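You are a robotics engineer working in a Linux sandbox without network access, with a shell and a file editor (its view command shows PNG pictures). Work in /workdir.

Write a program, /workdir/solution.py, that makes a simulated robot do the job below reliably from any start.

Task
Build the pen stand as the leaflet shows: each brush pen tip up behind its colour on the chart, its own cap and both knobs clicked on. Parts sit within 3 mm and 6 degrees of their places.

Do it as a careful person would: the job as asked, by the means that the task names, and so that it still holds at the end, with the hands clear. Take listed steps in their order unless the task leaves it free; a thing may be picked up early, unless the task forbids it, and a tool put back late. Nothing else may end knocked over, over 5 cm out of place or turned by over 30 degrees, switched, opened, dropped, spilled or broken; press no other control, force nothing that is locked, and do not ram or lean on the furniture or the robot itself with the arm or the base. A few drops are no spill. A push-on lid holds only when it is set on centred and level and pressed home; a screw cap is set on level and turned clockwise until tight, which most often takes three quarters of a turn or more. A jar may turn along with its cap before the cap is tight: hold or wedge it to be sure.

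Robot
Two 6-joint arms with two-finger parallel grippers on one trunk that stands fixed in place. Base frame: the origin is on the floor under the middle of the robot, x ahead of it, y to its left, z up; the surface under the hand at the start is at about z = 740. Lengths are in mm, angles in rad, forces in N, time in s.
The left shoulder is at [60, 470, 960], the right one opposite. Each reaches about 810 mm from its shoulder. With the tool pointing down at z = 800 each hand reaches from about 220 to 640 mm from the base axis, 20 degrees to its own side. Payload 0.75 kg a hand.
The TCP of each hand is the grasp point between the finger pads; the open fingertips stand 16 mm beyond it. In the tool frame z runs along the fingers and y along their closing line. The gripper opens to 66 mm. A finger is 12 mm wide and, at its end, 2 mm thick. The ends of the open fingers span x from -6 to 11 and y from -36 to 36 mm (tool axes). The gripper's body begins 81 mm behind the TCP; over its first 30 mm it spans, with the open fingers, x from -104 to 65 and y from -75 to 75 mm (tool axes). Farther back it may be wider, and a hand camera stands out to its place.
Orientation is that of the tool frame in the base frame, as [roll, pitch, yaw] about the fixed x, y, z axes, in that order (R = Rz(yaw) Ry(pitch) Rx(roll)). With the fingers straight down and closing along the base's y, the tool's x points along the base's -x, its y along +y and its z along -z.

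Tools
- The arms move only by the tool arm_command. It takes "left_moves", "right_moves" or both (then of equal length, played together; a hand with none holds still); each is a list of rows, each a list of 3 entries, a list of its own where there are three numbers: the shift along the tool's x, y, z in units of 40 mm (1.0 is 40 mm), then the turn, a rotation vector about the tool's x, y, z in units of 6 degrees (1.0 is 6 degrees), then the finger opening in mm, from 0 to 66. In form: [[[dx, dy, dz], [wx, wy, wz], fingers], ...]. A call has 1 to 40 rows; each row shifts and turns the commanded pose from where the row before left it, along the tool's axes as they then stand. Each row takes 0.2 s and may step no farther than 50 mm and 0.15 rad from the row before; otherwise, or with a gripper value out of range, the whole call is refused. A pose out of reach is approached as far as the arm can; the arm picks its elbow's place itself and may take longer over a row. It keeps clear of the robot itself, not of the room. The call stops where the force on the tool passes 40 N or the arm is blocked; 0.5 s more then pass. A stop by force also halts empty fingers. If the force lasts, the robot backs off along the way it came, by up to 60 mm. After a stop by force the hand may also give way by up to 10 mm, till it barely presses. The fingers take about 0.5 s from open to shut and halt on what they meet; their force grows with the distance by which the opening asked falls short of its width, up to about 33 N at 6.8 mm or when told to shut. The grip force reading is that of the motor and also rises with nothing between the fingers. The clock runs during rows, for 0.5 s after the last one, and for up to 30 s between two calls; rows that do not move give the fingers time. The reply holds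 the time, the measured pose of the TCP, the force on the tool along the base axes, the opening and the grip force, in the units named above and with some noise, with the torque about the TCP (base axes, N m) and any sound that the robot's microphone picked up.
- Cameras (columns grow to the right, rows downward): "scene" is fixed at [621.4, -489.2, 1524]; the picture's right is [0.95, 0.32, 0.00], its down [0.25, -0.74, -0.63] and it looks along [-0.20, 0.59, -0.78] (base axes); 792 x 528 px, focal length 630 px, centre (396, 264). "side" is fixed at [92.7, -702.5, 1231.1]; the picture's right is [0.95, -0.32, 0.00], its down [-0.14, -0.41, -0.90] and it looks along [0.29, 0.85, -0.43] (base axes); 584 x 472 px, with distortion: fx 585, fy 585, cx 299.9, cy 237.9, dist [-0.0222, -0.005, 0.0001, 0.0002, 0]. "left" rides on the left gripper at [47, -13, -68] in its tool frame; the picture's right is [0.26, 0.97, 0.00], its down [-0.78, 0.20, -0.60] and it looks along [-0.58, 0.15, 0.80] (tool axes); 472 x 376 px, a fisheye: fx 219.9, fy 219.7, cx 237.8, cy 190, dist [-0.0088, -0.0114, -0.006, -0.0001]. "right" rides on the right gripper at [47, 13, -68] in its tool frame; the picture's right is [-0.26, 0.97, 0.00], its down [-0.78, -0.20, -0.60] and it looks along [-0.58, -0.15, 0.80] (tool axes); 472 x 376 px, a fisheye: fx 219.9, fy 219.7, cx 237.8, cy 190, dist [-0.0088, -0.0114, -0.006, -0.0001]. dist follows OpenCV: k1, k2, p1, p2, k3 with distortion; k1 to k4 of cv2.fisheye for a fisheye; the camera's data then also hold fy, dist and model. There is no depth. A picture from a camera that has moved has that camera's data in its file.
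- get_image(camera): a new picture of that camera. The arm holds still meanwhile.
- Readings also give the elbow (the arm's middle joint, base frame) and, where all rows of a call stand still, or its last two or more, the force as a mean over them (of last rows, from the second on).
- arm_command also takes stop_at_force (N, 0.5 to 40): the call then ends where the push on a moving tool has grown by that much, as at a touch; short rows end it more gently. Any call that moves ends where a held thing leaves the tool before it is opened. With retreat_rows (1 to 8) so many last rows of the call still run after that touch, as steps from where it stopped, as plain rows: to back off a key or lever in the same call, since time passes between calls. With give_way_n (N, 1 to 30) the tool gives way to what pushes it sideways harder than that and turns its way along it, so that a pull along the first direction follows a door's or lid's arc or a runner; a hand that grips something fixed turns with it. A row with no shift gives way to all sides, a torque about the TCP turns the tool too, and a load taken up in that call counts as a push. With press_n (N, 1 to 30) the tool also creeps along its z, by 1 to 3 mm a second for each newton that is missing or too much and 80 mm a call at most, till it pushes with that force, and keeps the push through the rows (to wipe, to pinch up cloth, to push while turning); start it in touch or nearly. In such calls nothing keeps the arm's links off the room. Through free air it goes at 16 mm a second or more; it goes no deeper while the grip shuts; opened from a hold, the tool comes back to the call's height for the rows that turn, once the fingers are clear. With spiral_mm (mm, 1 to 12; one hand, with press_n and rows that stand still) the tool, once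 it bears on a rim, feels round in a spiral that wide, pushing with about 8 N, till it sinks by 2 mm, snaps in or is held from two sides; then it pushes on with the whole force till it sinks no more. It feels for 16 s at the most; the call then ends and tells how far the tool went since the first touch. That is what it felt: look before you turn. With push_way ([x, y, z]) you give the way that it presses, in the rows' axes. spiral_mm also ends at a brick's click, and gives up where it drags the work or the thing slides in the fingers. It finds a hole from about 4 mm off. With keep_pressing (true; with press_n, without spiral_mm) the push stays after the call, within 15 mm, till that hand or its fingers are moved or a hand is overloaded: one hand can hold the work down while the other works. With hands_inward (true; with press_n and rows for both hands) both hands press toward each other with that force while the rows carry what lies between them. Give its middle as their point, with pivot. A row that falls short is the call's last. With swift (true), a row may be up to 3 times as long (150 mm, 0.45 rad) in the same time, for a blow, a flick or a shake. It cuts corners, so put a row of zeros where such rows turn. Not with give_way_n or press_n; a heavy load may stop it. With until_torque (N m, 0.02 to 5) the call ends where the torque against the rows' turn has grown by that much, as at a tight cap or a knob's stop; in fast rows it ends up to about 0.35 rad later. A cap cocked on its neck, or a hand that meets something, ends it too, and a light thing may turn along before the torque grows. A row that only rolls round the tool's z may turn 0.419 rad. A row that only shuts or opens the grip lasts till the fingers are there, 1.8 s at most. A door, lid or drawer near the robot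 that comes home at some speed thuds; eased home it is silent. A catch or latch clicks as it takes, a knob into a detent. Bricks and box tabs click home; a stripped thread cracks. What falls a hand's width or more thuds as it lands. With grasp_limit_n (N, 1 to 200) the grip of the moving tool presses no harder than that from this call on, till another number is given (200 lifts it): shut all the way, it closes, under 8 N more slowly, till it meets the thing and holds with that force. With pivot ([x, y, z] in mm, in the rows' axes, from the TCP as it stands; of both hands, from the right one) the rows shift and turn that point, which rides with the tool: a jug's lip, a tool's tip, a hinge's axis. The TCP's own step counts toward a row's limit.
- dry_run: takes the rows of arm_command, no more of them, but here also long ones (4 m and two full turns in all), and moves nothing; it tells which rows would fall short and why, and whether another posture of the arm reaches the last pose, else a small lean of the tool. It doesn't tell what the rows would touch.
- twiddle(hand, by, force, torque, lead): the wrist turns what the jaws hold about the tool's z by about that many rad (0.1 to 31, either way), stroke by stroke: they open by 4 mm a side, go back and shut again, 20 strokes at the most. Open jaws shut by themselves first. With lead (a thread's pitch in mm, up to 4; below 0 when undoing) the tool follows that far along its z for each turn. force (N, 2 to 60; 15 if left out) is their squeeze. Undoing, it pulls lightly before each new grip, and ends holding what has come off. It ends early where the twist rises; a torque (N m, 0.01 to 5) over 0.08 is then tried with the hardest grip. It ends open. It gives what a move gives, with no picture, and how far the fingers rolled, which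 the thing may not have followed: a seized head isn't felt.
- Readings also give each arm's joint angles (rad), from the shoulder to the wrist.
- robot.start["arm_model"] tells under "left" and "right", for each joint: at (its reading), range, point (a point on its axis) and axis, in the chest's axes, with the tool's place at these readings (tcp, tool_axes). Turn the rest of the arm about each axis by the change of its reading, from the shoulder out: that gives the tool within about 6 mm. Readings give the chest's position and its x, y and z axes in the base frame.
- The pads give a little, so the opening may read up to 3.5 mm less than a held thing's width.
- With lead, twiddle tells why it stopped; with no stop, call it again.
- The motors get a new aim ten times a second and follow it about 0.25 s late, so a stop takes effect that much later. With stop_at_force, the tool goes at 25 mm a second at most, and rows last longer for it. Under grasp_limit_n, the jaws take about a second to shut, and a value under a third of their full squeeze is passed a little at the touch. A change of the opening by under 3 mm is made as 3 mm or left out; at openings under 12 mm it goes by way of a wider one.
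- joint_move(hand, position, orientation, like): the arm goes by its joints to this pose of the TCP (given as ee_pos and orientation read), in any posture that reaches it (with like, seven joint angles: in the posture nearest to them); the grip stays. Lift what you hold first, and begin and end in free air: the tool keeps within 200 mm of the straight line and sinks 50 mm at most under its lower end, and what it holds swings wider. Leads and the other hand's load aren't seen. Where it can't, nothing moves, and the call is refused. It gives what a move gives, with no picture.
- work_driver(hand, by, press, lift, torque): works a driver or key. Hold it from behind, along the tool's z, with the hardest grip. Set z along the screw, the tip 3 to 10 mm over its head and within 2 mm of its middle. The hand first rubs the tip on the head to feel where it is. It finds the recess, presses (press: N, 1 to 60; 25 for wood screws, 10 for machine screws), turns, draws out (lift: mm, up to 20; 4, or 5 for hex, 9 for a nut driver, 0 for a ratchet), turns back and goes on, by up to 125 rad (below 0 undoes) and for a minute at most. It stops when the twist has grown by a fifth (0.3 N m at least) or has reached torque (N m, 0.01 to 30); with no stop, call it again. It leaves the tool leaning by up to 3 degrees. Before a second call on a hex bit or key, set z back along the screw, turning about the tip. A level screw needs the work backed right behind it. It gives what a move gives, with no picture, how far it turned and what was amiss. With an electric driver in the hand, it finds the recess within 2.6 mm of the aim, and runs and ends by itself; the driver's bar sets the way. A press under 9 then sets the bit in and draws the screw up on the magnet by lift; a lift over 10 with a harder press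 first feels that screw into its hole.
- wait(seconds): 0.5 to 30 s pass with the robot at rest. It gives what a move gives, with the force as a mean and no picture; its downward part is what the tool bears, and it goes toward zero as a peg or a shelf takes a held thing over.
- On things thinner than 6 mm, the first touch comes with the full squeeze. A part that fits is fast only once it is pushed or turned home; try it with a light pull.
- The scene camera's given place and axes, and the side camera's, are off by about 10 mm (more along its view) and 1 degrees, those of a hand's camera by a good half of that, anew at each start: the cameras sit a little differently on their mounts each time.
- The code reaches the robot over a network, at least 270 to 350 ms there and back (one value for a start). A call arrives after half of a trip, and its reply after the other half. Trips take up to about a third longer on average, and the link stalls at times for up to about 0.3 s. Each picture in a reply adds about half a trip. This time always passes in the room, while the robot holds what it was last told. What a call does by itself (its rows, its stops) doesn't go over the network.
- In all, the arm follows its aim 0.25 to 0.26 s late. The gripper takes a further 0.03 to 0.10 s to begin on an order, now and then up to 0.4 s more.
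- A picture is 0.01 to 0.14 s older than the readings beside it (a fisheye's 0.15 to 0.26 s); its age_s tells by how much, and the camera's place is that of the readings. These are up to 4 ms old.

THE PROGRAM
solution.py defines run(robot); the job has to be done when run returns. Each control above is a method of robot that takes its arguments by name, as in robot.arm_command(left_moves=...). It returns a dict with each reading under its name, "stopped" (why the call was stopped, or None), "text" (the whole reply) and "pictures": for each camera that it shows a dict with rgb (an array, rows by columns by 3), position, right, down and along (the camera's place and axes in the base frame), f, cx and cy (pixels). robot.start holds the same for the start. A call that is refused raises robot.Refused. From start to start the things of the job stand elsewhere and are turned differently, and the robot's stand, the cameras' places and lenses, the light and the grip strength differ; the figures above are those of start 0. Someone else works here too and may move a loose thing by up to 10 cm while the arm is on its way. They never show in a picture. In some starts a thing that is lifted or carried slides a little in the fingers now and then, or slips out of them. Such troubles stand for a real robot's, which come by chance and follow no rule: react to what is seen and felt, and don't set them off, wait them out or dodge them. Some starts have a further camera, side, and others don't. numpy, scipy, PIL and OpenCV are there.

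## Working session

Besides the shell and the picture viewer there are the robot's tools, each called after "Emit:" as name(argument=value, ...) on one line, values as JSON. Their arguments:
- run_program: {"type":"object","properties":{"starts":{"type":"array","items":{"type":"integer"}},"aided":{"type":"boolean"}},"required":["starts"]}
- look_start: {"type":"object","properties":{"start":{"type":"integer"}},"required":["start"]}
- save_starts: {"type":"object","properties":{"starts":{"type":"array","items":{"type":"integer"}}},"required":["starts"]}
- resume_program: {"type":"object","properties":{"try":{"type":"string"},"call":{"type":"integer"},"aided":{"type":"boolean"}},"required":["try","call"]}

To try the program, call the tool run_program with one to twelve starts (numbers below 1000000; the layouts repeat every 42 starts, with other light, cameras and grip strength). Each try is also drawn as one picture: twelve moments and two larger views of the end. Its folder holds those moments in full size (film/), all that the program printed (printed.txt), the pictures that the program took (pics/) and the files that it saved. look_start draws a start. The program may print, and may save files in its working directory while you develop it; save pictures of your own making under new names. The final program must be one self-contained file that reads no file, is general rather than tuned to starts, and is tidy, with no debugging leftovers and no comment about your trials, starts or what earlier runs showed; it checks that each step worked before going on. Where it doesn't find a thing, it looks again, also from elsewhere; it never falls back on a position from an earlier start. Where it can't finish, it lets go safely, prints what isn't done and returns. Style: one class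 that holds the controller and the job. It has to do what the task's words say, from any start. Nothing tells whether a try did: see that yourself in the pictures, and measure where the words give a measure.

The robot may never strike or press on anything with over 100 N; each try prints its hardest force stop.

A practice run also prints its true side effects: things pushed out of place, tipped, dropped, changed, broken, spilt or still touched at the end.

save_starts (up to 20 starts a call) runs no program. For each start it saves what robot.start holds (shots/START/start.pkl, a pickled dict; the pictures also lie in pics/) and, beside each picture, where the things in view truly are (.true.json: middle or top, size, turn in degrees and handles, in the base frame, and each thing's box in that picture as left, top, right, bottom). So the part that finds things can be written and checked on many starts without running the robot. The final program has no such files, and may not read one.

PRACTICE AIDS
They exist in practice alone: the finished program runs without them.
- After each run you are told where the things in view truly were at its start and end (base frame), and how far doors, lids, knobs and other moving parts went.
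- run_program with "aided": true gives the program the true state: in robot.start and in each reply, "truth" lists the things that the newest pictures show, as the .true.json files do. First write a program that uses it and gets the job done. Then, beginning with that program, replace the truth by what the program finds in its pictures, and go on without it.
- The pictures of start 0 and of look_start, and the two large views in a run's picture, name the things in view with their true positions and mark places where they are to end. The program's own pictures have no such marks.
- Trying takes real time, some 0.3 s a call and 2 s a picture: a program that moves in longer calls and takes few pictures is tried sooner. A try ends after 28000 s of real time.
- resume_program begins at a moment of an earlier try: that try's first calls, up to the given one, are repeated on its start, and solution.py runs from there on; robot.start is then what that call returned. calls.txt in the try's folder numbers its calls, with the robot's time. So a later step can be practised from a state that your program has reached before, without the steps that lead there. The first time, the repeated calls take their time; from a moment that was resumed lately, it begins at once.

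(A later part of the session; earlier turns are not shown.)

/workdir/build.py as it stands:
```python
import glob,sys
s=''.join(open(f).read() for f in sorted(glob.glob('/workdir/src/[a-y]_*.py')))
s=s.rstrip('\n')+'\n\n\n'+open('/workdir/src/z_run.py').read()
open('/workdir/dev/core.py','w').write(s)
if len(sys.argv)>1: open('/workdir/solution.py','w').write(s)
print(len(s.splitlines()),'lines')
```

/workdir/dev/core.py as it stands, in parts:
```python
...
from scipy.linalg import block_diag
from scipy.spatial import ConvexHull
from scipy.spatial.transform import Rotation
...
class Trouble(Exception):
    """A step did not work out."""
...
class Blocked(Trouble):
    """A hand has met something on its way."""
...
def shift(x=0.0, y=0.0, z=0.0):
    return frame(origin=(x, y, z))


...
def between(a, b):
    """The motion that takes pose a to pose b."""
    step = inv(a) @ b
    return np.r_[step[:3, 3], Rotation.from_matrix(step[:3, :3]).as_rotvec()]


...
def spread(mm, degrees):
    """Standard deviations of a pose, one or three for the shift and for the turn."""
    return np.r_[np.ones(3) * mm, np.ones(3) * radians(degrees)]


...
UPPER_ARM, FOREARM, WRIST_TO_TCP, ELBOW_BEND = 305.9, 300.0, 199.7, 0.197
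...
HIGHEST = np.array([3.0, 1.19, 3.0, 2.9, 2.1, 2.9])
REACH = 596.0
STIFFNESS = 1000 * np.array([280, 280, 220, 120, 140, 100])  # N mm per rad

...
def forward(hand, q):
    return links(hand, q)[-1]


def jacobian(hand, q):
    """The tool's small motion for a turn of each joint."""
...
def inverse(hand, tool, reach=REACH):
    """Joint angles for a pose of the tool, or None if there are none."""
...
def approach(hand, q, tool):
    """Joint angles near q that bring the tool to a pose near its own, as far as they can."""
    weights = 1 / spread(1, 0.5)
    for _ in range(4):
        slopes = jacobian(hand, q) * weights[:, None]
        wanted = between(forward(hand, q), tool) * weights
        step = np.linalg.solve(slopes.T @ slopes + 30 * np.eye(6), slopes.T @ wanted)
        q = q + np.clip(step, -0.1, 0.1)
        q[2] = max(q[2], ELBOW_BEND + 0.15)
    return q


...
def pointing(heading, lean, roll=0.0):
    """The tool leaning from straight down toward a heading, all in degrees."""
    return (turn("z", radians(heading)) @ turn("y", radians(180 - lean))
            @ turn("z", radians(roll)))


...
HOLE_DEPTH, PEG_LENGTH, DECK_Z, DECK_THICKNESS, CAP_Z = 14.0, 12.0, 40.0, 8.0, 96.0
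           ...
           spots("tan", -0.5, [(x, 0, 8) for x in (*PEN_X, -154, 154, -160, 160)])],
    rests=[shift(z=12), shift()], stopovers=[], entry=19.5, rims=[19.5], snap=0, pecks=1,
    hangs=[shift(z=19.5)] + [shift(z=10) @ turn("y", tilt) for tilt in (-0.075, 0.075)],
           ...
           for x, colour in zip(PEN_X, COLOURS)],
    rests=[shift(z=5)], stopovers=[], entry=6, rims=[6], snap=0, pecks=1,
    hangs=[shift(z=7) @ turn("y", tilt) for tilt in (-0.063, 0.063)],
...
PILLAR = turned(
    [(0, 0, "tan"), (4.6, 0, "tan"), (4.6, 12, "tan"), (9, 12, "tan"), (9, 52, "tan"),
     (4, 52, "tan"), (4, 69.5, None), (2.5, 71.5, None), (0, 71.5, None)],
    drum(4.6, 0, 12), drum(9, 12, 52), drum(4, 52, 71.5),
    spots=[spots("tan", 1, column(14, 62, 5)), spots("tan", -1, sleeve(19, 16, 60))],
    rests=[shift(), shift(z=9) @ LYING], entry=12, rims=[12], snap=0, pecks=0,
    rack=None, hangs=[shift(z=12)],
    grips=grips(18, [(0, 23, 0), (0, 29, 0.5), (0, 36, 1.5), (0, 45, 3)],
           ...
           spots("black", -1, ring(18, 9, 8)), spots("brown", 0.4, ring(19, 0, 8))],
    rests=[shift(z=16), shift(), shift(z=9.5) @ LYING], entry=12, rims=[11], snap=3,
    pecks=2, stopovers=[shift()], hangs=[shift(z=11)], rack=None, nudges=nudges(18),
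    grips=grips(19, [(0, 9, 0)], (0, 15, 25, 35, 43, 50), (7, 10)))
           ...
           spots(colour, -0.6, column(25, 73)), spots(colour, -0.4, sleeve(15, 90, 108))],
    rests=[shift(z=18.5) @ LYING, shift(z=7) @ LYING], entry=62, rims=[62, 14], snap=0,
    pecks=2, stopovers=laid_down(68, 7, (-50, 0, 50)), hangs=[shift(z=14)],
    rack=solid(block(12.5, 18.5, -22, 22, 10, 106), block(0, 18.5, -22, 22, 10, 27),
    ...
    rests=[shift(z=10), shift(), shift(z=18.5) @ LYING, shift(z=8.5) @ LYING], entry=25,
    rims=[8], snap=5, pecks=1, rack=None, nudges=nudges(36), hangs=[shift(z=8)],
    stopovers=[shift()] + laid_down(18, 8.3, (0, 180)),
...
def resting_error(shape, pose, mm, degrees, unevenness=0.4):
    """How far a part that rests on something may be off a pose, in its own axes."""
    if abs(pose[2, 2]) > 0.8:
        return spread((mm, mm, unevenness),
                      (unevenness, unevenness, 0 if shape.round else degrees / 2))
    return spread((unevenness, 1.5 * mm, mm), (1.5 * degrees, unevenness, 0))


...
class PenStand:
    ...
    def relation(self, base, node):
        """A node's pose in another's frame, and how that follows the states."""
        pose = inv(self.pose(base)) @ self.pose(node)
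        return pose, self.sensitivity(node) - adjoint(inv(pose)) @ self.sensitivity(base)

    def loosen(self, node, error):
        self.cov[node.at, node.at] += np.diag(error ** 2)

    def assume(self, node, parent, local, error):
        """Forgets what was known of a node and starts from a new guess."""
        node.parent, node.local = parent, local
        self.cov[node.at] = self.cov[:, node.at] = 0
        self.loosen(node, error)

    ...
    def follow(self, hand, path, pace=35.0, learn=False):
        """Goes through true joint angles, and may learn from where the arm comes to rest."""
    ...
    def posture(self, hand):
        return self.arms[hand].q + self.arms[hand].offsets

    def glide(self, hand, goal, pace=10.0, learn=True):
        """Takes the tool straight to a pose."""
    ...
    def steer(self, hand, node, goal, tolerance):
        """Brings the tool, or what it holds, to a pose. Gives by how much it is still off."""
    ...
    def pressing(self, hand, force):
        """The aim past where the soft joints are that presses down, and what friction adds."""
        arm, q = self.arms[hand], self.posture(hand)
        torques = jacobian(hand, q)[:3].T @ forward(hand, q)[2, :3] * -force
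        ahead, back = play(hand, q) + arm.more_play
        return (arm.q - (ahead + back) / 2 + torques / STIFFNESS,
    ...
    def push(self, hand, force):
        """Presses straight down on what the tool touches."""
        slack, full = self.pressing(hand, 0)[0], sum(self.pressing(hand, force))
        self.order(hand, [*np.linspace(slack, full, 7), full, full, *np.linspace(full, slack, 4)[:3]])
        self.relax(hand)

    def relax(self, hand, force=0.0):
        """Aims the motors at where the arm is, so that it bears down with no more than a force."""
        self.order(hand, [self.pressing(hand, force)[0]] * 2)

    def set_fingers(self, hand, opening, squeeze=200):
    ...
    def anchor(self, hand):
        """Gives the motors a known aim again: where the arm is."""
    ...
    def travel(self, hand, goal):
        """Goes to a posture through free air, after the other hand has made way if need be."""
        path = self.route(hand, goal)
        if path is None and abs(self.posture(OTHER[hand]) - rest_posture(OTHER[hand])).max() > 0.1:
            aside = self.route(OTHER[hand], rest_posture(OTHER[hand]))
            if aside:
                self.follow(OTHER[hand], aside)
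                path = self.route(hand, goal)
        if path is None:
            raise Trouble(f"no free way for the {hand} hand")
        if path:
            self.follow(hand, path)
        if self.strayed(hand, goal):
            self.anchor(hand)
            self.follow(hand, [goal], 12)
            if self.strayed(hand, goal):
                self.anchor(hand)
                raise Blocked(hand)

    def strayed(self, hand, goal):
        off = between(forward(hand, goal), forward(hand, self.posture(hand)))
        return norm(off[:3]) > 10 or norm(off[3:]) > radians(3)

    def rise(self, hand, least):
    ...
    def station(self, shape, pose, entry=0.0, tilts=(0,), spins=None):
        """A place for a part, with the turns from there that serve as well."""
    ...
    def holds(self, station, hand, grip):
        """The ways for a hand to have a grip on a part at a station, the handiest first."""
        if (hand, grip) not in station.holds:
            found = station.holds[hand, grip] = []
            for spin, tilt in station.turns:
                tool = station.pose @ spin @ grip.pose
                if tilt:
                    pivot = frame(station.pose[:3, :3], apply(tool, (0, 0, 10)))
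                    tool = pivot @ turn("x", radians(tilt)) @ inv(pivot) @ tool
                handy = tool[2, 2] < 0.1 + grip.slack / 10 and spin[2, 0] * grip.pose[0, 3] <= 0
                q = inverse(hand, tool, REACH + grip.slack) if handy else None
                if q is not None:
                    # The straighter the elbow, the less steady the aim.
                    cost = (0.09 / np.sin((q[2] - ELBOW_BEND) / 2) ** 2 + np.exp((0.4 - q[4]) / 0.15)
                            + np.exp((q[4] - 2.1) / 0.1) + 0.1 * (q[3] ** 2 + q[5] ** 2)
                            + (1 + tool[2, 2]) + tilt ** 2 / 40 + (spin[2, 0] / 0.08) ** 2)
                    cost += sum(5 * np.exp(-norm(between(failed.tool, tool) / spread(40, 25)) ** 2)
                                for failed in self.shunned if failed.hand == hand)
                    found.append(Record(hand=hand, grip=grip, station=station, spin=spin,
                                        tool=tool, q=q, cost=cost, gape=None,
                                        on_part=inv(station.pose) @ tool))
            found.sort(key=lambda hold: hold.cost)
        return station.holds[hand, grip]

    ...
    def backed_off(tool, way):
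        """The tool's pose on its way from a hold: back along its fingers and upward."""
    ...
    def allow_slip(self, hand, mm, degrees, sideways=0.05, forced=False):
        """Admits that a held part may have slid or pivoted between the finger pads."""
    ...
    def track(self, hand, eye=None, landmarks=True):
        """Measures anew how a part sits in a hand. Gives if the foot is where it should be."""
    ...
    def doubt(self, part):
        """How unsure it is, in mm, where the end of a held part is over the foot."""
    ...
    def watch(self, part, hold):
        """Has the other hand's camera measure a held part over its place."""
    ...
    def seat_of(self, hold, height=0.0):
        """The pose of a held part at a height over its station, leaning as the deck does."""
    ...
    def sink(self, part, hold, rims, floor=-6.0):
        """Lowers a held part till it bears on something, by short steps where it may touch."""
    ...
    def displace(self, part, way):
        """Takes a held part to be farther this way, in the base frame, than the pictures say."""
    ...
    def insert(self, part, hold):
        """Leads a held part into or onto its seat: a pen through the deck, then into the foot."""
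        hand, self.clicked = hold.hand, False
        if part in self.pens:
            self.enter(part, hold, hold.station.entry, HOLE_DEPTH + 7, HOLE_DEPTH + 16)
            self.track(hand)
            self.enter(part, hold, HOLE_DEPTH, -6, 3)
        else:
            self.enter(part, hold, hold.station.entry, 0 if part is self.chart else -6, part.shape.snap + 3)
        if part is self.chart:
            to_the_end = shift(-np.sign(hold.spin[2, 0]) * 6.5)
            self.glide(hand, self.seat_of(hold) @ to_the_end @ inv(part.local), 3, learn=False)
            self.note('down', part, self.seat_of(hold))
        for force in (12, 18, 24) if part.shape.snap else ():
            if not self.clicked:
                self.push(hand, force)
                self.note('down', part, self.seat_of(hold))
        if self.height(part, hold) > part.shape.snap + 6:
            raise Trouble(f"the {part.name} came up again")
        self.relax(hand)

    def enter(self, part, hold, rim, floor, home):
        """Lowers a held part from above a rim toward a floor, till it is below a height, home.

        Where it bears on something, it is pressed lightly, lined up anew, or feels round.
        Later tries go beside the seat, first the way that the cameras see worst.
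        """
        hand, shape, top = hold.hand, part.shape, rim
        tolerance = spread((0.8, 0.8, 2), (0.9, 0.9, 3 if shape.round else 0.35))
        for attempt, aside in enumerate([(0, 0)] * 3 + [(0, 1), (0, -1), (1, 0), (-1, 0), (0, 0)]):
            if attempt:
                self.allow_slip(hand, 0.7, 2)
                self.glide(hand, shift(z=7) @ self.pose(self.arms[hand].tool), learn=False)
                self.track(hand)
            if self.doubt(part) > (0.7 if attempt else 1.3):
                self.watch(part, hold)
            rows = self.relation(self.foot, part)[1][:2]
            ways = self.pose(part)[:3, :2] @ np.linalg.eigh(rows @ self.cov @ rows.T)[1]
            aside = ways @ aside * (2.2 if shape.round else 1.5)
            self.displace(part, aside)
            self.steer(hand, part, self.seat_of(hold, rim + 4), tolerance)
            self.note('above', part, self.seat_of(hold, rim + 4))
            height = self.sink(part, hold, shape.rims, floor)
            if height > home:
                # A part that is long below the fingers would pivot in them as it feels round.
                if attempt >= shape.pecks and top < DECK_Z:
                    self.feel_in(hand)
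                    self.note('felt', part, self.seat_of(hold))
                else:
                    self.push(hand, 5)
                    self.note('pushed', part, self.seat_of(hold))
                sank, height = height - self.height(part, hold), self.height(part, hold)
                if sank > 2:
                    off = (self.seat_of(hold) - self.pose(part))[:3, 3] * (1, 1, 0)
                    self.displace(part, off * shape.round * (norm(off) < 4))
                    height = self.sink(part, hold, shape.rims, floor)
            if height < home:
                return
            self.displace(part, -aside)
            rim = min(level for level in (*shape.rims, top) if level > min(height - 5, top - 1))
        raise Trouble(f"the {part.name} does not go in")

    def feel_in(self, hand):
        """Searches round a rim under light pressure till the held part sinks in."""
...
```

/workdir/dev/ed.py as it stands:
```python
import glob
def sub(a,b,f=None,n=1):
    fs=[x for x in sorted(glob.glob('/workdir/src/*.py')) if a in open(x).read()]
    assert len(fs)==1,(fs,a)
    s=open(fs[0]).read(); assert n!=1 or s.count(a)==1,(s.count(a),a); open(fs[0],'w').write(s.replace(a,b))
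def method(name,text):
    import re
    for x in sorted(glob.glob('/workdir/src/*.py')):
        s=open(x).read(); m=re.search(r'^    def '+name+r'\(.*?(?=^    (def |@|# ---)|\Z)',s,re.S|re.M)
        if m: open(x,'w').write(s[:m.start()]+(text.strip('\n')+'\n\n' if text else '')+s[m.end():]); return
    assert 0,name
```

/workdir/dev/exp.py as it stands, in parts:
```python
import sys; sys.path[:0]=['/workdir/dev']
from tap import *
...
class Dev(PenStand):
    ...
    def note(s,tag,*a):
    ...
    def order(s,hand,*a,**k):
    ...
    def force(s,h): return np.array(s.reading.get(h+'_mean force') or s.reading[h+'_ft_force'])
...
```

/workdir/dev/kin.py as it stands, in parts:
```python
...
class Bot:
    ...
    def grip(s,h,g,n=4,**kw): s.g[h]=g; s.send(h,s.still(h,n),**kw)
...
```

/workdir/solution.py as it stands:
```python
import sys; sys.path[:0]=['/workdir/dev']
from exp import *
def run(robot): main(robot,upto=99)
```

```bash
cd /workdir && cp -r src dev/src_032 && cat > /tmp/e.py <<'E'
import sys; sys.path[:0]=['/workdir/dev']
from ed import *
sub('''        slopes = jacobian(hand, q) * weights[:, None]
        wanted = between(forward(hand, q), tool) * weights
        step = np.linalg.solve(slopes.T @ slopes + 30 * np.eye(6), slopes.T @ wanted)
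        q = q + np.clip(step, -0.1, 0.1)
        q[2] = max(q[2], ELBOW_BEND + 0.15)
''','''        slopes = np.r_[jacobian(hand, q) * weights[:, None], 5.5 * np.eye(6)]
        wanted = np.r_[between(forward(hand, q), tool) * weights, np.zeros(6)]
        room = np.clip(LIMITS[0] - q, -0.1, -1e-6), np.clip(LIMITS[1] - q, 1e-6, 0.1)
        q = q + lsq_linear(slopes, wanted, room, method="bvls").x
''')
sub('''REACH = 596.0
''','''LIMITS = np.array([[-3.04, -1.8, 0.49, -3.04, -1.8, -3.04], [3.04, 1.225, 3.1, 3.04, 2.19, 3.04]])
REACH = 596.0
''')
sub('''from scipy.spatial import ConvexHull''','''from scipy.optimize import lsq_linear
from scipy.spatial import ConvexHull''')
sub('''        if self.strayed(hand, goal):
            self.anchor(hand)
            self.follow(hand, [goal], 12)
            if self.strayed(hand, goal):
                self.anchor(hand)
                raise Blocked(hand)

    def strayed(self, hand, goal):
        off = between(forward(hand, goal), forward(hand, self.posture(hand)))
        return norm(off[:3]) > 10 or norm(off[3:]) > radians(3)
''','''        if self.strayed(hand, goal) > 1:
            self.anchor(hand)
            self.follow(hand, [goal], 12, learn=True)
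            if self.strayed(hand, goal) > 2:
                self.anchor(hand)
                raise Blocked(hand)

    def strayed(self, hand, goal):
        """How far an arm is off a posture, against what friction may account for."""
        off = between(forward(hand, goal), forward(hand, self.posture(hand)))
        return max(norm(off[:3]) / 14, norm(off[3:]) / radians(3))
''')
sub('''        self.order(hand, [*np.linspace(slack, full, 7), full, full, *np.linspace(full, slack, 4)[:3]])
        self.relax(hand)

    def relax(self, hand, force=0.0):
        """Aims the motors at where the arm is, so that it bears down with no more than a force."""
        self.order(hand, [self.pressing(hand, force)[0]] * 2)
''','''        self.order(hand, [*np.linspace(slack, full, 7), full, *np.linspace(full, slack, 4)[:3]])
        self.order(hand, [self.pressing(hand, 3)[0]] * 2)
'''.replace("7), full, *np","7), full, full,\n                          *np"))
sub('''        if self.height(part, hold) > part.shape.snap + 6:
            raise Trouble(f"the {part.name} came up again")
        self.relax(hand)
''','''        if self.height(part, hold) > part.shape.home + 3:
            raise Trouble(f"the {part.name} came up again")
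''')
sub('''            self.enter(part, hold, HOLE_DEPTH, -6, 3)
        else:
            self.enter(part, hold, hold.station.entry, 0 if part is self.chart else -6, part.shape.snap + 3)
''','''            self.enter(part, hold, HOLE_DEPTH, -6, part.shape.home)
        else:
            floor = 0 if part is self.chart else -6
            self.enter(part, hold, hold.station.entry, floor, part.shape.home)
''')
method('enter','''
    def enter(self, part, hold, rim, floor, home):
        """Lowers a held part from above a rim toward a floor, till it is below a height, home.

        Where it bears on something, it is pressed lightly, lined up anew, or feels round.
        Later tries go beside the seat, first the way that the cameras see worst.
        """
        hand, shape, top, felt = hold.hand, part.shape, rim, None
        tolerance = spread((0.8, 0.8, 2), (0.9, 0.9, 3 if shape.round else 0.35))
        for attempt, aside in enumerate([(0, 0)] * 3 + [(0, 1), (0, -1), (1, 0), (-1, 0), (0, 0)]):
            if attempt:
                self.allow_slip(hand, 0.7, 2)
                self.glide(hand, shift(z=7) @ self.pose(self.arms[hand].tool), learn=False)
                self.track(hand)
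            if self.doubt(part) > (0.7 if attempt else 1.3):
                self.watch(part, hold)
            rows = self.relation(self.foot, part)[1][:2]
            ways = self.pose(part)[:3, :2] @ np.linalg.eigh(rows @ self.cov @ rows.T)[1]
            aside = ways @ aside * (2.2 if shape.round else 1.5) if felt is None else felt
            self.displace(part, aside)
            self.steer(hand, part, self.seat_of(hold, rim + 4), tolerance)
            self.note('above', part, self.seat_of(hold, rim + 4))
            height, felt = self.sink(part, hold, shape.rims, floor), None
            if height > home:
                # A part that is long below the fingers would pivot in them as it feels round.
                if attempt >= shape.pecks and top < DECK_Z and height > home + 2.5:
                    self.feel_in(hand)
                    self.note('felt', part, self.seat_of(hold))
                else:
                    self.push(hand, 5)
                    self.note('pushed', part, self.seat_of(hold))
                sank, height = height - self.height(part, hold), self.height(part, hold)
                off = (self.seat_of(hold) - self.pose(part))[:3, 3] * (1, 1, 0)
                if sank > 2 and shape.round and norm(off) < 4:
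                    self.displace(part, off)
                    felt = aside = aside + off
                if sank > 2 and height > min(home, floor + 6.7):
                    height = self.sink(part, hold, shape.rims, floor)
            if height < home + 0.3 * attempt * (home < 1):
                return
            self.displace(part, -aside)
            rim = min(level for level in (*shape.rims, top) if level > min(height - 5, top - 1))
        raise Trouble(f"the {part.name} does not go in")
''')
method('release','''
    def release(self, hand, gape):
        """Eases the grip so that the part settles, opens the fingers and backs off."""
        arm = self.arms[hand]
        part, pose = arm.holds, self.pose(arm.holds)
        if part not in self.pillars:  # these have to stay pressed home till they are free
            self.set_fingers(hand, 0, 2)
        self.set_fingers(hand, arm.grip.width + gape)
        arm.holds = None
        self.assume(part, None, pose, resting_error(part.shape, pose, 2, 3, 3))
        self.loosen(self.foot, spread((1, 1, 0), (0, 0, 0.3)))
        self.glide(hand, self.backed_off(self.pose(arm.tool), 55), learn=False)
''')
sub("rims=[19.5], snap=0, pecks=1","rims=[19.5], home=3, snap=False, pecks=1")
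sub("rims=[6], snap=0, pecks=1","rims=[6], home=3, snap=False, pecks=1")
sub("rims=[12], snap=0, pecks=0,\n    rack=None,","rims=[12], home=0.7, snap=False,\n    pecks=0, rack=None,")
sub("rims=[11], snap=3,\n    pecks=2,","rims=[11], home=6,\n    snap=True, pecks=2,")
sub("rims=[62, 14], snap=0,\n    pecks=2,","rims=[62, 14], home=3,\n    snap=False, pecks=2,")
sub("rims=[8], snap=5, pecks=1,","rims=[8], home=8, snap=True, pecks=1,")
sub("cost = (0.09 / np.sin","cost = (0.11 / np.sin")
E
python3 /tmp/e.py && grep -n "relax\|unevenness\|\.snap" src/* | cut -c1-140; python3 build.py && python3 - <<'E'
import sys,time; sys.path[:0]=['/workdir/dev']
from exp import *
q=inverse('right',shift(560,-20,790)@pointing(40,50)); print(np.degrees(q).round())
for d in (0,5,10,20):
    T=shift(d,d,0)@forward('right',q); t=time.time(); q2=approach('right',q,T); print(np.degrees(q2).round(1),between(T,forward('right',q2)).round(3),time.time()-t)
q=radians([41,60,36,0,60,0])
for d in (0,5,10,20):
    T=shift(d,d,0)@forward('right',q); t=time.time(); q2=approach('right',q,T); print(np.degrees(q2).round(1),between(T,forward('right',q2)).round(3),time.time()-t)
E
```

```text
src/b_shapes.py:328:def resting_error(shape, pose, mm, degrees, unevenness=0.4):
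src/b_shapes.py:331:        return spread((mm, mm, unevenness),
src/b_shapes.py:332:                      (unevenness, unevenness, 0 if shape.round else degrees / 2))
src/b_shapes.py:333:    return spread((unevenness, 1.5 * mm, mm), (1.5 * degrees, unevenness, 0))
src/f_find.py:95:    def verify(self, part, pose, views, unevenness):
src/f_find.py:97:        error = resting_error(part.shape, pose, 3 + unevenness / 2, 4 + unevenness, unevenness)
src/f_find.py:107:    def find(self, part, views, near, roam=1500, unevenness=0.4):
src/f_find.py:120:                agreement = self.verify(part, pose, views, unevenness)
src/h_work.py:199:        for force in (12, 18, 24) if part.shape.snap else ():
src/i_job.py:185:            fits[0].mean += 0.3 if self.clicked and part.shape.snap else 0.03
src/i_job.py:216:                if part.shape.snap and not self.clicked:
2086 linesAttributeError: 'NoneType' object has no attribute 'degrees'

The above exception was the direct cause of the following exception:

Traceback (most recent call last):
  File "<stdin>", line 3, in <module>
TypeError: loop of ufunc does not support argument 0 of type NoneType which has no callable degrees method
```

```bash
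cd /workdir && cat > /tmp/e.py <<'E'
import sys; sys.path[:0]=['/workdir/dev']
from ed import *
sub("height > min(home, floor + 6.7):","height > PILLAR.home:")
sub("height < home + 0.3 * attempt * (home < 1):","height < max(home, PILLAR.home + 0.3 * attempt):")
E
python3 /tmp/e.py; python3 build.py && python3 - <<'E'
import sys,time; sys.path[:0]=['/workdir/dev']
from exp import *
for q in (radians([41,50,60,0,60,0]),radians([41,60,36,0,60,0])):
  for d in (0,5,10,20):
    T=shift(d,d,0)@forward('right',q); t=time.time(); q2=approach('right',q,T); print(np.degrees(q2).round(1),between(T,forward('right',q2)).round(3),round(time.time()-t,4))
E
cat solution.py
```

```text
2086 lines
[41. 50. 60. -0. 60.  0.] [-0. -0.  0.  0.  0. -0.] 0.0038
[41.1 51.7 56.7 -0.  61.6  0.1] [ 0. -0. -0. -0. -0.  0.] 0.0015
[41.1 53.5 53.1 -0.  63.4  0.1] [ 0. -0. -0. -0. -0.  0.] 0.0016
[41.2 57.7 44.9 -0.  67.4  0.2] [ 0. -0. -0. -0. -0.  0.] 0.0018
[41. 60. 36.  0. 60. -0.] [ 0. -0.  0.  0.  0. -0.] 0.0015
[41.  63.7 28.8 -0.  63.6  0.1] [ 0. -0. -0. -0. -0.  0.] 0.0015
[41.1 64.2 28.1 -0.  62.3  0.1] [ 1.66 -0.   -0.53 -0.   -0.03 -0.  ] 0.0017
[41.2 64.7 28.1 -0.1 58.7  0.2] [ 5.37 -0.02 -1.78 -0.   -0.08 -0.  ] 0.0019
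import sys; sys.path[:0]=['/workdir/dev']
from exp import *
def run(robot): main(robot,upto=99)
```

Emit:
run_program(starts=[3,4,9,19,1,2,7,13], aided=true)

```text
start 3: the program ran to its end; ended at 2578 s after 1200 calls; force stops 0; side effects: none; picture: runs/033_start3/film.png
truly, at the start (base frame, mm): pen stand foot middle [506.0, 37.0, 752.0], turned 88.0 degrees; pillar middle [407.0, -459.0, 776.0], turned 147.0 degrees; pillar middle [480.0, -313.0, 776.0], turned 28.0 degrees; pen deck middle [416.0, -286.0, 756.0], turned -82.0 degrees; colour chart middle [601.0, 168.0, 765.0], turned -85.0 degrees; red brush pen middle [357.0, 60.0, 759.0], turned -90.0 degrees; orange brush pen middle [357.0, 168.0, 759.0], turned -90.0 degrees; yellow brush pen middle [357.0, -13.0, 759.0], turned -90.0 degrees; green brush pen middle [357.0, 132.0, 759.0], turned -90.0 degrees; blue brush pen middle [357.0, 203.0, 759.0], turned -90.0 degrees; purple brush pen middle [357.0, 23.0, 759.0], turned -90.0 degrees; pink brush pen middle [357.0, 95.0, 759.0], turned -90.0 degrees; pillar knob middle [533.0, -327.0, 765.0], turned -60.0 degrees; pillar knob middle [563.0, -379.0, 765.0], turned -60.0 degrees; red brush pen cap middle [318.0, -230.0, 768.0], turned -84.0 degrees; orange brush pen cap middle [331.0, -349.0, 768.0], turned -84.0 degrees
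truly, at the end (base frame, mm): pen stand foot middle [490.0, 37.0, 752.0], turned 83.0 degrees; pillar middle [466.0, -91.0, 787.0], turned -16.0 degrees; pillar middle [497.0, 167.0, 787.0], turned 164.0 degrees; pen deck middle [481.0, 38.0, 808.0], turned 83.0 degrees; colour chart middle [515.0, 34.0, 770.0], turned 83.0 degrees; red brush pen middle [470.0, -58.0, 818.0], turned -112.0 degrees; orange brush pen middle [474.0, -26.0, 818.0], turned -123.0 degrees; yellow brush pen middle [478.0, 6.0, 818.0], turned -63.0 degrees; green brush pen middle [482.0, 38.0, 818.0], turned -131.0 degrees; blue brush pen middle [486.0, 69.0, 818.0], turned -70.0 degrees; purple brush pen middle [489.0, 102.0, 818.0], turned -85.0 degrees; pink brush pen middle [494.0, 133.0, 819.0], turned -85.0 degrees; pillar knob middle [497.0, 167.0, 821.0], turned 96.0 degrees; pillar knob middle [466.0, -91.0, 821.0], turned -6.0 degrees; red brush pen cap middle [470.0, -58.0, 878.0], turned -3.0 degrees; orange brush pen cap middle [474.0, -26.0, 878.0], turned -131.0 degrees
209 the pillar does not go in
Trouble: no grip takes the pillar to its place.
435 the left hand has met something
506 the right hand has met something
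Trouble: the chart is not to be seen.
Trouble: the chart is not to be seen.
1045 the green cap does not go in
Not in place: chart
calls 1200 real 4441 robot 3497 cpu 883 MB 505

start 4: the program ran to its end; ended at 1407 s after 728 calls; force stops 0; side effects: none; picture: runs/033_start4/film.png
truly, at the start (base frame, mm): pen stand foot middle [469.0, -38.0, 752.0], turned -86.0 degrees; pillar middle [249.0, -345.0, 776.0], turned -110.0 degrees; pillar middle [397.0, -320.0, 776.0], turned -118.0 degrees; pen deck middle [354.0, -135.0, 756.0], turned -93.0 degrees; colour chart middle [574.0, 144.0, 765.0], turned -90.0 degrees; red brush pen middle [324.0, 131.0, 759.0], turned -80.0 degrees; orange brush pen middle [305.0, 237.0, 759.0], turned -80.0 degrees; yellow brush pen middle [337.0, 59.0, 759.0], turned -80.0 degrees; green brush pen middle [311.0, 202.0, 759.0], turned -80.0 degrees; blue brush pen middle [299.0, 272.0, 759.0], turned -80.0 degrees; purple brush pen middle [331.0, 94.0, 759.0], turned -80.0 degrees; pink brush pen middle [318.0, 165.0, 759.0], turned -80.0 degrees; pillar knob middle [452.0, -249.0, 765.0], turned -88.0 degrees; pillar knob middle [454.0, -309.0, 765.0], turned -88.0 degrees; red brush pen cap middle [268.0, -92.0, 768.0], turned -90.0 degrees; orange brush pen cap middle [254.0, -205.0, 758.0], turned 40.0 degrees
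truly, at the end (base frame, mm): pen stand foot middle [468.0, -38.0, 752.0], turned -86.0 degrees; pillar middle [486.0, -167.0, 787.0], turned -165.0 degrees; pillar middle [466.0, 92.0, 787.0], turned 12.0 degrees; pen deck middle [475.0, -38.0, 808.0], turned -86.0 degrees; colour chart middle [443.0, -40.0, 770.0], turned -86.0 degrees; red brush pen middle [469.0, 59.0, 818.0], turned -93.0 degrees; orange brush pen middle [471.0, 27.0, 818.0], turned -97.0 degrees; yellow brush pen middle [474.0, -5.0, 819.0], turned -106.0 degrees; green brush pen middle [476.0, -37.0, 818.0], turned -101.0 degrees; blue brush pen middle [479.0, -69.0, 818.0], turned -95.0 degrees; purple brush pen middle [481.0, -101.0, 818.0], turned -97.0 degrees; pink brush pen middle [483.0, -133.0, 818.0], turned -127.0 degrees; pillar knob middle [466.0, 92.0, 821.0], turned -142.0 degrees; pillar knob middle [486.0, -167.0, 821.0], turned -76.0 degrees; red brush pen cap middle [469.0, 59.0, 878.0], turned -26.0 degrees; orange brush pen cap middle [471.0, 27.0, 878.0], turned -158.0 degrees
The pen stand is built.
calls 728 real 2213 robot 1972 cpu 162 MB 406

start 9: the program ran to its end; ended at 245 s after 94 calls; force stops 0; side effects: none; picture: runs/033_start9/film.png
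truly, at the start (base frame, mm): pen stand foot middle [513.0, -28.0, 752.0], turned -86.0 degrees; pillar middle [651.0, 16.0, 776.0], turned 105.0 degrees; pillar middle [539.0, -440.0, 749.0], turned 154.0 degrees; pen deck middle [407.0, -211.0, 756.0], turned -97.0 degrees; colour chart middle [622.0, 164.0, 765.0], turned -101.0 degrees; red brush pen middle [374.0, 139.0, 759.0], turned -96.0 degrees; orange brush pen middle [386.0, 247.0, 759.0], turned -96.0 degrees; yellow brush pen middle [367.0, 67.0, 759.0], turned -96.0 degrees; green brush pen middle [382.0, 211.0, 759.0], turned -96.0 degrees; blue brush pen middle [389.0, 282.0, 759.0], turned -96.0 degrees; purple brush pen middle [371.0, 103.0, 759.0], turned -96.0 degrees; pink brush pen middle [378.0, 174.0, 759.0], turned -96.0 degrees; pillar knob middle [526.0, -280.0, 765.0], turned -118.0 degrees; pillar knob middle [498.0, -333.0, 765.0], turned -118.0 degrees; red brush pen cap middle [304.0, -160.0, 768.0], turned -95.0 degrees; orange brush pen cap middle [276.0, -271.0, 758.0], turned -77.0 degrees
truly, at the end (base frame, mm): pen stand foot middle [513.0, -28.0, 752.0], turned -85.0 degrees; pillar middle [511.0, 102.0, 787.0], turned 56.0 degrees; pillar middle [539.0, -440.0, 749.0], turned 154.0 degrees; pen deck middle [407.0, -211.0, 756.0], turned -97.0 degrees; colour chart middle [622.0, 164.0, 765.0], turned -101.0 degrees; red brush pen middle [374.0, 139.0, 759.0], turned -96.0 degrees; orange brush pen middle [386.0, 247.0, 759.0], turned -96.0 degrees; yellow brush pen middle [367.0, 67.0, 759.0], turned -96.0 degrees; green brush pen middle [382.0, 211.0, 759.0], turned -96.0 degrees; blue brush pen middle [389.0, 282.0, 759.0], turned -96.0 degrees; purple brush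 pen middle [371.0, 103.0, 759.0], turned -96.0 degrees; pink brush pen middle [378.0, 174.0, 759.0], turned -96.0 degrees; pillar knob middle [526.0, -280.0, 765.0], turned -118.0 degrees; pillar knob middle [498.0, -333.0, 765.0], turned -118.0 degrees; red brush pen cap middle [304.0, -160.0, 768.0], turned -95.0 degrees; orange brush pen cap middle [276.0, -271.0, 758.0], turned -77.0 degrees
Trouble: no grip takes the pillar to its place.
Trouble: no grip takes the pillar to its place.
Not in place: pillar, deck, knob, knob, chart, red pen, orange pen, yellow pen, green pen, blue pen, purple pen, pink pen, red cap, orange cap, yellow cap, green cap, blue cap, purple cap, pink cap
calls 94 real 318 robot 204 cpu 59 MB 371

start 19: the program ran to its end; ended at 1178 s after 638 calls; force stops 6, the hardest at 107 N; side effects: pen rest tipped; pen rest on the floor; brush pen red on the floor; brush pen orange on the floor; brush pen green on the floor; brush pen pink on the floor; picture: runs/033_start19/film.png
truly, at the start (base frame, mm): pen stand foot middle [565.0, 100.0, 752.0], turned -89.0 degrees; pillar middle [517.0, -305.0, 776.0], turned -81.0 degrees; pillar middle [660.0, -302.0, 776.0], turned -94.0 degrees; pen deck middle [470.0, -129.0, 756.0], turned -85.0 degrees; colour chart middle [677.0, 214.0, 765.0], turned -91.0 degrees; red brush pen middle [412.0, 188.0, 759.0], turned -107.0 degrees; orange brush pen middle [443.0, 292.0, 759.0], turned -107.0 degrees; yellow brush pen middle [391.0, 118.0, 759.0], turned -107.0 degrees; green brush pen middle [433.0, 257.0, 759.0], turned -107.0 degrees; blue brush pen middle [454.0, 325.0, 759.0], turned -107.0 degrees; purple brush pen middle [401.0, 153.0, 759.0], turned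 -107.0 degrees; pink brush pen middle [422.0, 222.0, 759.0], turned -107.0 degrees; pillar knob middle [571.0, -143.0, 765.0], turned -78.0 degrees; pillar knob middle [584.0, -201.0, 765.0], turned -78.0 degrees; red brush pen cap middle [379.0, -85.0, 758.0], turned 162.0 degrees; orange brush pen cap middle [359.0, -204.0, 768.0], turned -91.0 degrees
truly, at the end (base frame, mm): pen stand foot middle [459.0, 162.0, 752.0], turned -41.0 degrees; pillar middle [751.0, -358.0, 749.0], turned -52.0 degrees; pillar middle [388.0, 217.0, 773.0], turned -131.0 degrees; pen deck middle [470.0, -129.0, 756.0], turned -85.0 degrees; colour chart middle [696.0, 244.0, 765.0], turned -81.0 degrees; red brush pen middle [236.0, 145.0, 7.0], turned -126.0 degrees; orange brush pen middle [-483.0, 747.0, 7.0], turned -103.0 degrees; yellow brush pen middle [326.0, 116.0, 747.0], turned -113.0 degrees; green brush pen middle [3.0, 1250.0, 7.0], turned 75.0 degrees; blue brush pen middle [593.0, 442.0, 747.0], turned 49.0 degrees; purple brush pen middle [361.0, 39.0, 747.0], turned 128.0 degrees; pink brush pen middle [122.0, 276.0, 7.0], turned -34.0 degrees; pillar knob middle [571.0, -143.0, 765.0], turned -78.0 degrees; pillar knob middle [584.0, -201.0, 765.0], turned -78.0 degrees; red brush pen cap middle [379.0, -85.0, 758.0], turned 158.0 degrees; orange brush pen cap middle [359.0, -204.0, 768.0], turned -91.0 degrees
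135 the pillar is not where it should be
145 the pillar is not where it should be
195 the pillar is not where it should be
242 the pillar is not where it should be
288 the pillar is not where it should be
298 the pillar is not where it should be
308 the pillar is not where it should be
354 the pillar is not where it should be
368 the pillar is not where it should be
419 the pillar is not where it should be
436 the pillar is not where it should be
Trouble: the pillar does not get to its place.
495 the pillar is not where it should be
551 the pillar is not where it should be
571 the pillar is not where it should be
628 the pillar is not where it should be
Trouble: no grip takes the pillar to its place.
Not in place: pillar, deck, knob, knob, chart, red pen, orange pen, yellow pen, green pen, blue pen, purple pen, pink pen, red cap, orange cap, yellow cap, green cap, blue cap, purple cap, pink cap
calls 638 real 2219 robot 1963 cpu 180 MB 749

start 1: the program ran to its end; ended at 1313 s after 674 calls; force stops 0; side effects: none; picture: runs/033_start1/film.png
truly, at the start (base frame, mm): pen stand foot middle [455.0, 17.0, 752.0], turned -92.0 degrees; pillar middle [442.0, -174.0, 776.0], turned -119.0 degrees; pillar middle [395.0, -393.0, 776.0], turned -136.0 degrees; pen deck middle [357.0, -190.0, 756.0], turned -90.0 degrees; colour chart middle [580.0, 125.0, 765.0], turned -88.0 degrees; red brush pen middle [309.0, 178.0, 759.0], turned -106.0 degrees; orange brush pen middle [338.0, 281.0, 759.0], turned -106.0 degrees; yellow brush pen middle [289.0, 107.0, 759.0], turned -106.0 degrees; green brush pen middle [328.0, 247.0, 759.0], turned -106.0 degrees; blue brush pen middle [348.0, 315.0, 759.0], turned -106.0 degrees; purple brush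 pen middle [298.0, 142.0, 759.0], turned -106.0 degrees; pink brush pen middle [318.0, 211.0, 759.0], turned -106.0 degrees; pillar knob middle [507.0, -259.0, 765.0], turned -95.0 degrees; pillar knob middle [502.0, -319.0, 765.0], turned -95.0 degrees; red brush pen cap middle [279.0, -197.0, 768.0], turned -100.0 degrees; orange brush pen cap middle [258.0, -315.0, 768.0], turned -100.0 degrees
truly, at the end (base frame, mm): pen stand foot middle [455.0, 17.0, 752.0], turned -92.0 degrees; pillar middle [468.0, 147.0, 787.0], turned -35.0 degrees; pillar middle [459.0, -113.0, 787.0], turned -102.0 degrees; pen deck middle [463.0, 16.0, 808.0], turned 88.0 degrees; colour chart middle [429.0, 18.0, 770.0], turned -92.0 degrees; red brush pen middle [467.0, 112.0, 818.0], turned -82.0 degrees; orange brush pen middle [466.0, 81.0, 818.0], turned -79.0 degrees; yellow brush pen middle [464.0, 49.0, 818.0], turned -64.0 degrees; green brush pen middle [464.0, 17.0, 819.0], turned -81.0 degrees; blue brush pen middle [463.0, -15.0, 818.0], turned -81.0 degrees; purple brush pen middle [461.0, -47.0, 818.0], turned -80.0 degrees; pink brush pen middle [460.0, -79.0, 818.0], turned -97.0 degrees; pillar knob middle [468.0, 147.0, 821.0], turned -34.0 degrees; pillar knob middle [459.0, -113.0, 821.0], turned -73.0 degrees; red brush pen cap middle [467.0, 112.0, 878.0], turned -14.0 degrees; orange brush pen cap middle [466.0, 81.0, 878.0], turned 155.0 degrees
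The pen stand is built.
calls 674 real 1974 robot 1771 cpu 143 MB 411

start 2: the program ran to its end; ended at 1311 s after 701 calls; force stops 0; side effects: none; picture: runs/033_start2/film.png
truly, at the start (base frame, mm): pen stand foot middle [478.0, 84.0, 752.0], turned -91.0 degrees; pillar middle [556.0, 73.0, 776.0], turned 114.0 degrees; pillar middle [574.0, -270.0, 776.0], turned 28.0 degrees; pen deck middle [380.0, -149.0, 756.0], turned -84.0 degrees; colour chart middle [555.0, 265.0, 765.0], turned -90.0 degrees; red brush pen middle [321.0, 223.0, 759.0], turned -104.0 degrees; orange brush pen middle [348.0, 327.0, 759.0], turned -104.0 degrees; yellow brush pen middle [303.0, 152.0, 759.0], turned -104.0 degrees; green brush pen middle [339.0, 292.0, 759.0], turned -104.0 degrees; blue brush pen middle [357.0, 361.0, 759.0], turned -104.0 degrees; purple brush pen middle [312.0, 187.0, 759.0], turned -104.0 degrees; pink brush pen middle [330.0, 256.0, 759.0], turned -104.0 degrees; pillar knob middle [461.0, -145.0, 765.0], turned -79.0 degrees; pillar knob middle [472.0, -204.0, 765.0], turned -79.0 degrees; red brush pen cap middle [294.0, -107.0, 768.0], turned -90.0 degrees; orange brush pen cap middle [294.0, -227.0, 768.0], turned -90.0 degrees
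truly, at the end (base frame, mm): pen stand foot middle [477.0, 85.0, 752.0], turned -90.0 degrees; pillar middle [485.0, 214.0, 787.0], turned 56.0 degrees; pillar middle [484.0, -46.0, 787.0], turned 121.0 degrees; pen deck middle [484.0, 84.0, 808.0], turned -90.0 degrees; colour chart middle [451.0, 84.0, 770.0], turned -90.0 degrees; red brush pen middle [485.0, 180.0, 818.0], turned 170.0 degrees; orange brush pen middle [485.0, 148.0, 818.0], turned -65.0 degrees; yellow brush pen middle [484.0, 116.0, 818.0], turned -66.0 degrees; green brush pen middle [485.0, 85.0, 819.0], turned -79.0 degrees; blue brush pen middle [485.0, 52.0, 818.0], turned -67.0 degrees; purple brush pen middle [485.0, 21.0, 819.0], turned -82.0 degrees; pink brush pen middle [484.0, -12.0, 818.0], turned -79.0 degrees; pillar knob middle [485.0, 214.0, 821.0], turned -6.0 degrees; pillar knob middle [484.0, -46.0, 821.0], turned -112.0 degrees; red brush pen cap middle [485.0, 180.0, 878.0], turned -45.0 degrees; orange brush pen cap middle [485.0, 148.0, 878.0], turned -103.0 degrees
70 the left hand has met something
The pen stand is built.
calls 701 real 1844 robot 1622 cpu 158 MB 433

start 7: the program ran to its end; ended at 1289 s after 687 calls; force stops 0; side effects: none; picture: runs/033_start7/film.png
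truly, at the start (base frame, mm): pen stand foot middle [452.0, 51.0, 752.0], turned -90.0 degrees; pillar middle [613.0, 8.0, 776.0], turned -69.0 degrees; pillar middle [543.0, 43.0, 776.0], turned -142.0 degrees; pen deck middle [346.0, -147.0, 756.0], turned -89.0 degrees; colour chart middle [547.0, 221.0, 765.0], turned -84.0 degrees; red brush pen middle [309.0, 162.0, 759.0], turned -105.0 degrees; orange brush pen middle [338.0, 267.0, 759.0], turned -105.0 degrees; yellow brush pen middle [290.0, 92.0, 759.0], turned -105.0 degrees; green brush pen middle [328.0, 232.0, 759.0], turned -105.0 degrees; blue brush pen middle [347.0, 300.0, 759.0], turned -105.0 degrees; purple brush pen middle [299.0, 127.0, 759.0], turned -105.0 degrees; pink brush pen middle [318.0, 196.0, 759.0], turned -105.0 degrees; pillar knob middle [507.0, -204.0, 765.0], turned -124.0 degrees; pillar knob middle [473.0, -253.0, 765.0], turned -124.0 degrees; red brush pen cap middle [266.0, -65.0, 768.0], turned -88.0 degrees; orange brush pen cap middle [270.0, -185.0, 768.0], turned -88.0 degrees
truly, at the end (base frame, mm): pen stand foot middle [452.0, 51.0, 752.0], turned -90.0 degrees; pillar middle [459.0, -79.0, 787.0], turned -147.0 degrees; pillar middle [460.0, 181.0, 787.0], turned -80.0 degrees; pen deck middle [459.0, 50.0, 808.0], turned -90.0 degrees; colour chart middle [425.0, 51.0, 770.0], turned -90.0 degrees; red brush pen middle [460.0, 147.0, 818.0], turned -59.0 degrees; orange brush pen middle [460.0, 114.0, 818.0], turned -79.0 degrees; yellow brush pen middle [460.0, 83.0, 818.0], turned -79.0 degrees; green brush pen middle [460.0, 50.0, 818.0], turned -102.0 degrees; blue brush pen middle [460.0, 18.0, 818.0], turned -79.0 degrees; purple brush pen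 middle [459.0, -14.0, 818.0], turned -102.0 degrees; pink brush pen middle [459.0, -45.0, 818.0], turned -102.0 degrees; pillar knob middle [460.0, 181.0, 821.0], turned -65.0 degrees; pillar knob middle [459.0, -79.0, 821.0], turned -141.0 degrees; red brush pen cap middle [460.0, 147.0, 878.0], turned -8.0 degrees; orange brush pen cap middle [460.0, 114.0, 878.0], turned -88.0 degrees
The pen stand is built.
calls 687 real 1867 robot 1648 cpu 155 MB 426

start 13: the program ran to its end; ended at 1439 s after 760 calls; force stops 0; side effects: none; picture: runs/033_start13/film.png
truly, at the start (base frame, mm): pen stand foot middle [514.0, 124.0, 752.0], turned -92.0 degrees; pillar middle [586.0, 1.0, 776.0], turned -17.0 degrees; pillar middle [740.0, -174.0, 776.0], turned 33.0 degrees; pen deck middle [392.0, -77.0, 756.0], turned -82.0 degrees; colour chart middle [623.0, 330.0, 765.0], turned -79.0 degrees; red brush pen middle [355.0, 288.0, 759.0], turned -97.0 degrees; orange brush pen middle [368.0, 395.0, 759.0], turned -97.0 degrees; yellow brush pen middle [347.0, 215.0, 759.0], turned -97.0 degrees; green brush pen middle [363.0, 359.0, 759.0], turned -97.0 degrees; blue brush pen middle [372.0, 430.0, 759.0], turned -97.0 degrees; purple brush pen middle [351.0, 251.0, 759.0], turned -97.0 degrees; pink brush pen middle [359.0, 323.0, 759.0], turned -97.0 degrees; pillar knob middle [594.0, -69.0, 765.0], turned -100.0 degrees; pillar knob middle [583.0, -128.0, 765.0], turned -100.0 degrees; red brush pen cap middle [313.0, -31.0, 768.0], turned -90.0 degrees; orange brush pen cap middle [312.0, -151.0, 768.0], turned -90.0 degrees
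truly, at the end (base frame, mm): pen stand foot middle [514.0, 124.0, 752.0], turned -92.0 degrees; pillar middle [526.0, 254.0, 787.0], turned -59.0 degrees; pillar middle [518.0, -6.0, 787.0], turned 122.0 degrees; pen deck middle [522.0, 124.0, 808.0], turned -92.0 degrees; colour chart middle [488.0, 125.0, 770.0], turned -92.0 degrees; red brush pen middle [526.0, 220.0, 819.0], turned 174.0 degrees; orange brush pen middle [525.0, 188.0, 818.0], turned -65.0 degrees; yellow brush pen middle [524.0, 155.0, 819.0], turned -80.0 degrees; green brush pen middle [523.0, 124.0, 818.0], turned -84.0 degrees; blue brush pen middle [521.0, 92.0, 819.0], turned -75.0 degrees; purple brush pen middle [520.0, 60.0, 819.0], turned -68.0 degrees; pink brush pen middle [519.0, 28.0, 819.0], turned -103.0 degrees; pillar knob middle [526.0, 254.0, 821.0], turned 10.0 degrees; pillar knob middle [518.0, -6.0, 821.0], turned -101.0 degrees; red brush pen cap middle [526.0, 220.0, 878.0], turned -62.0 degrees; orange brush pen cap middle [525.0, 188.0, 878.0], turned -104.0 degrees
The pen stand is built.
calls 760 real 2119 robot 1887 cpu 159 MB 425
```

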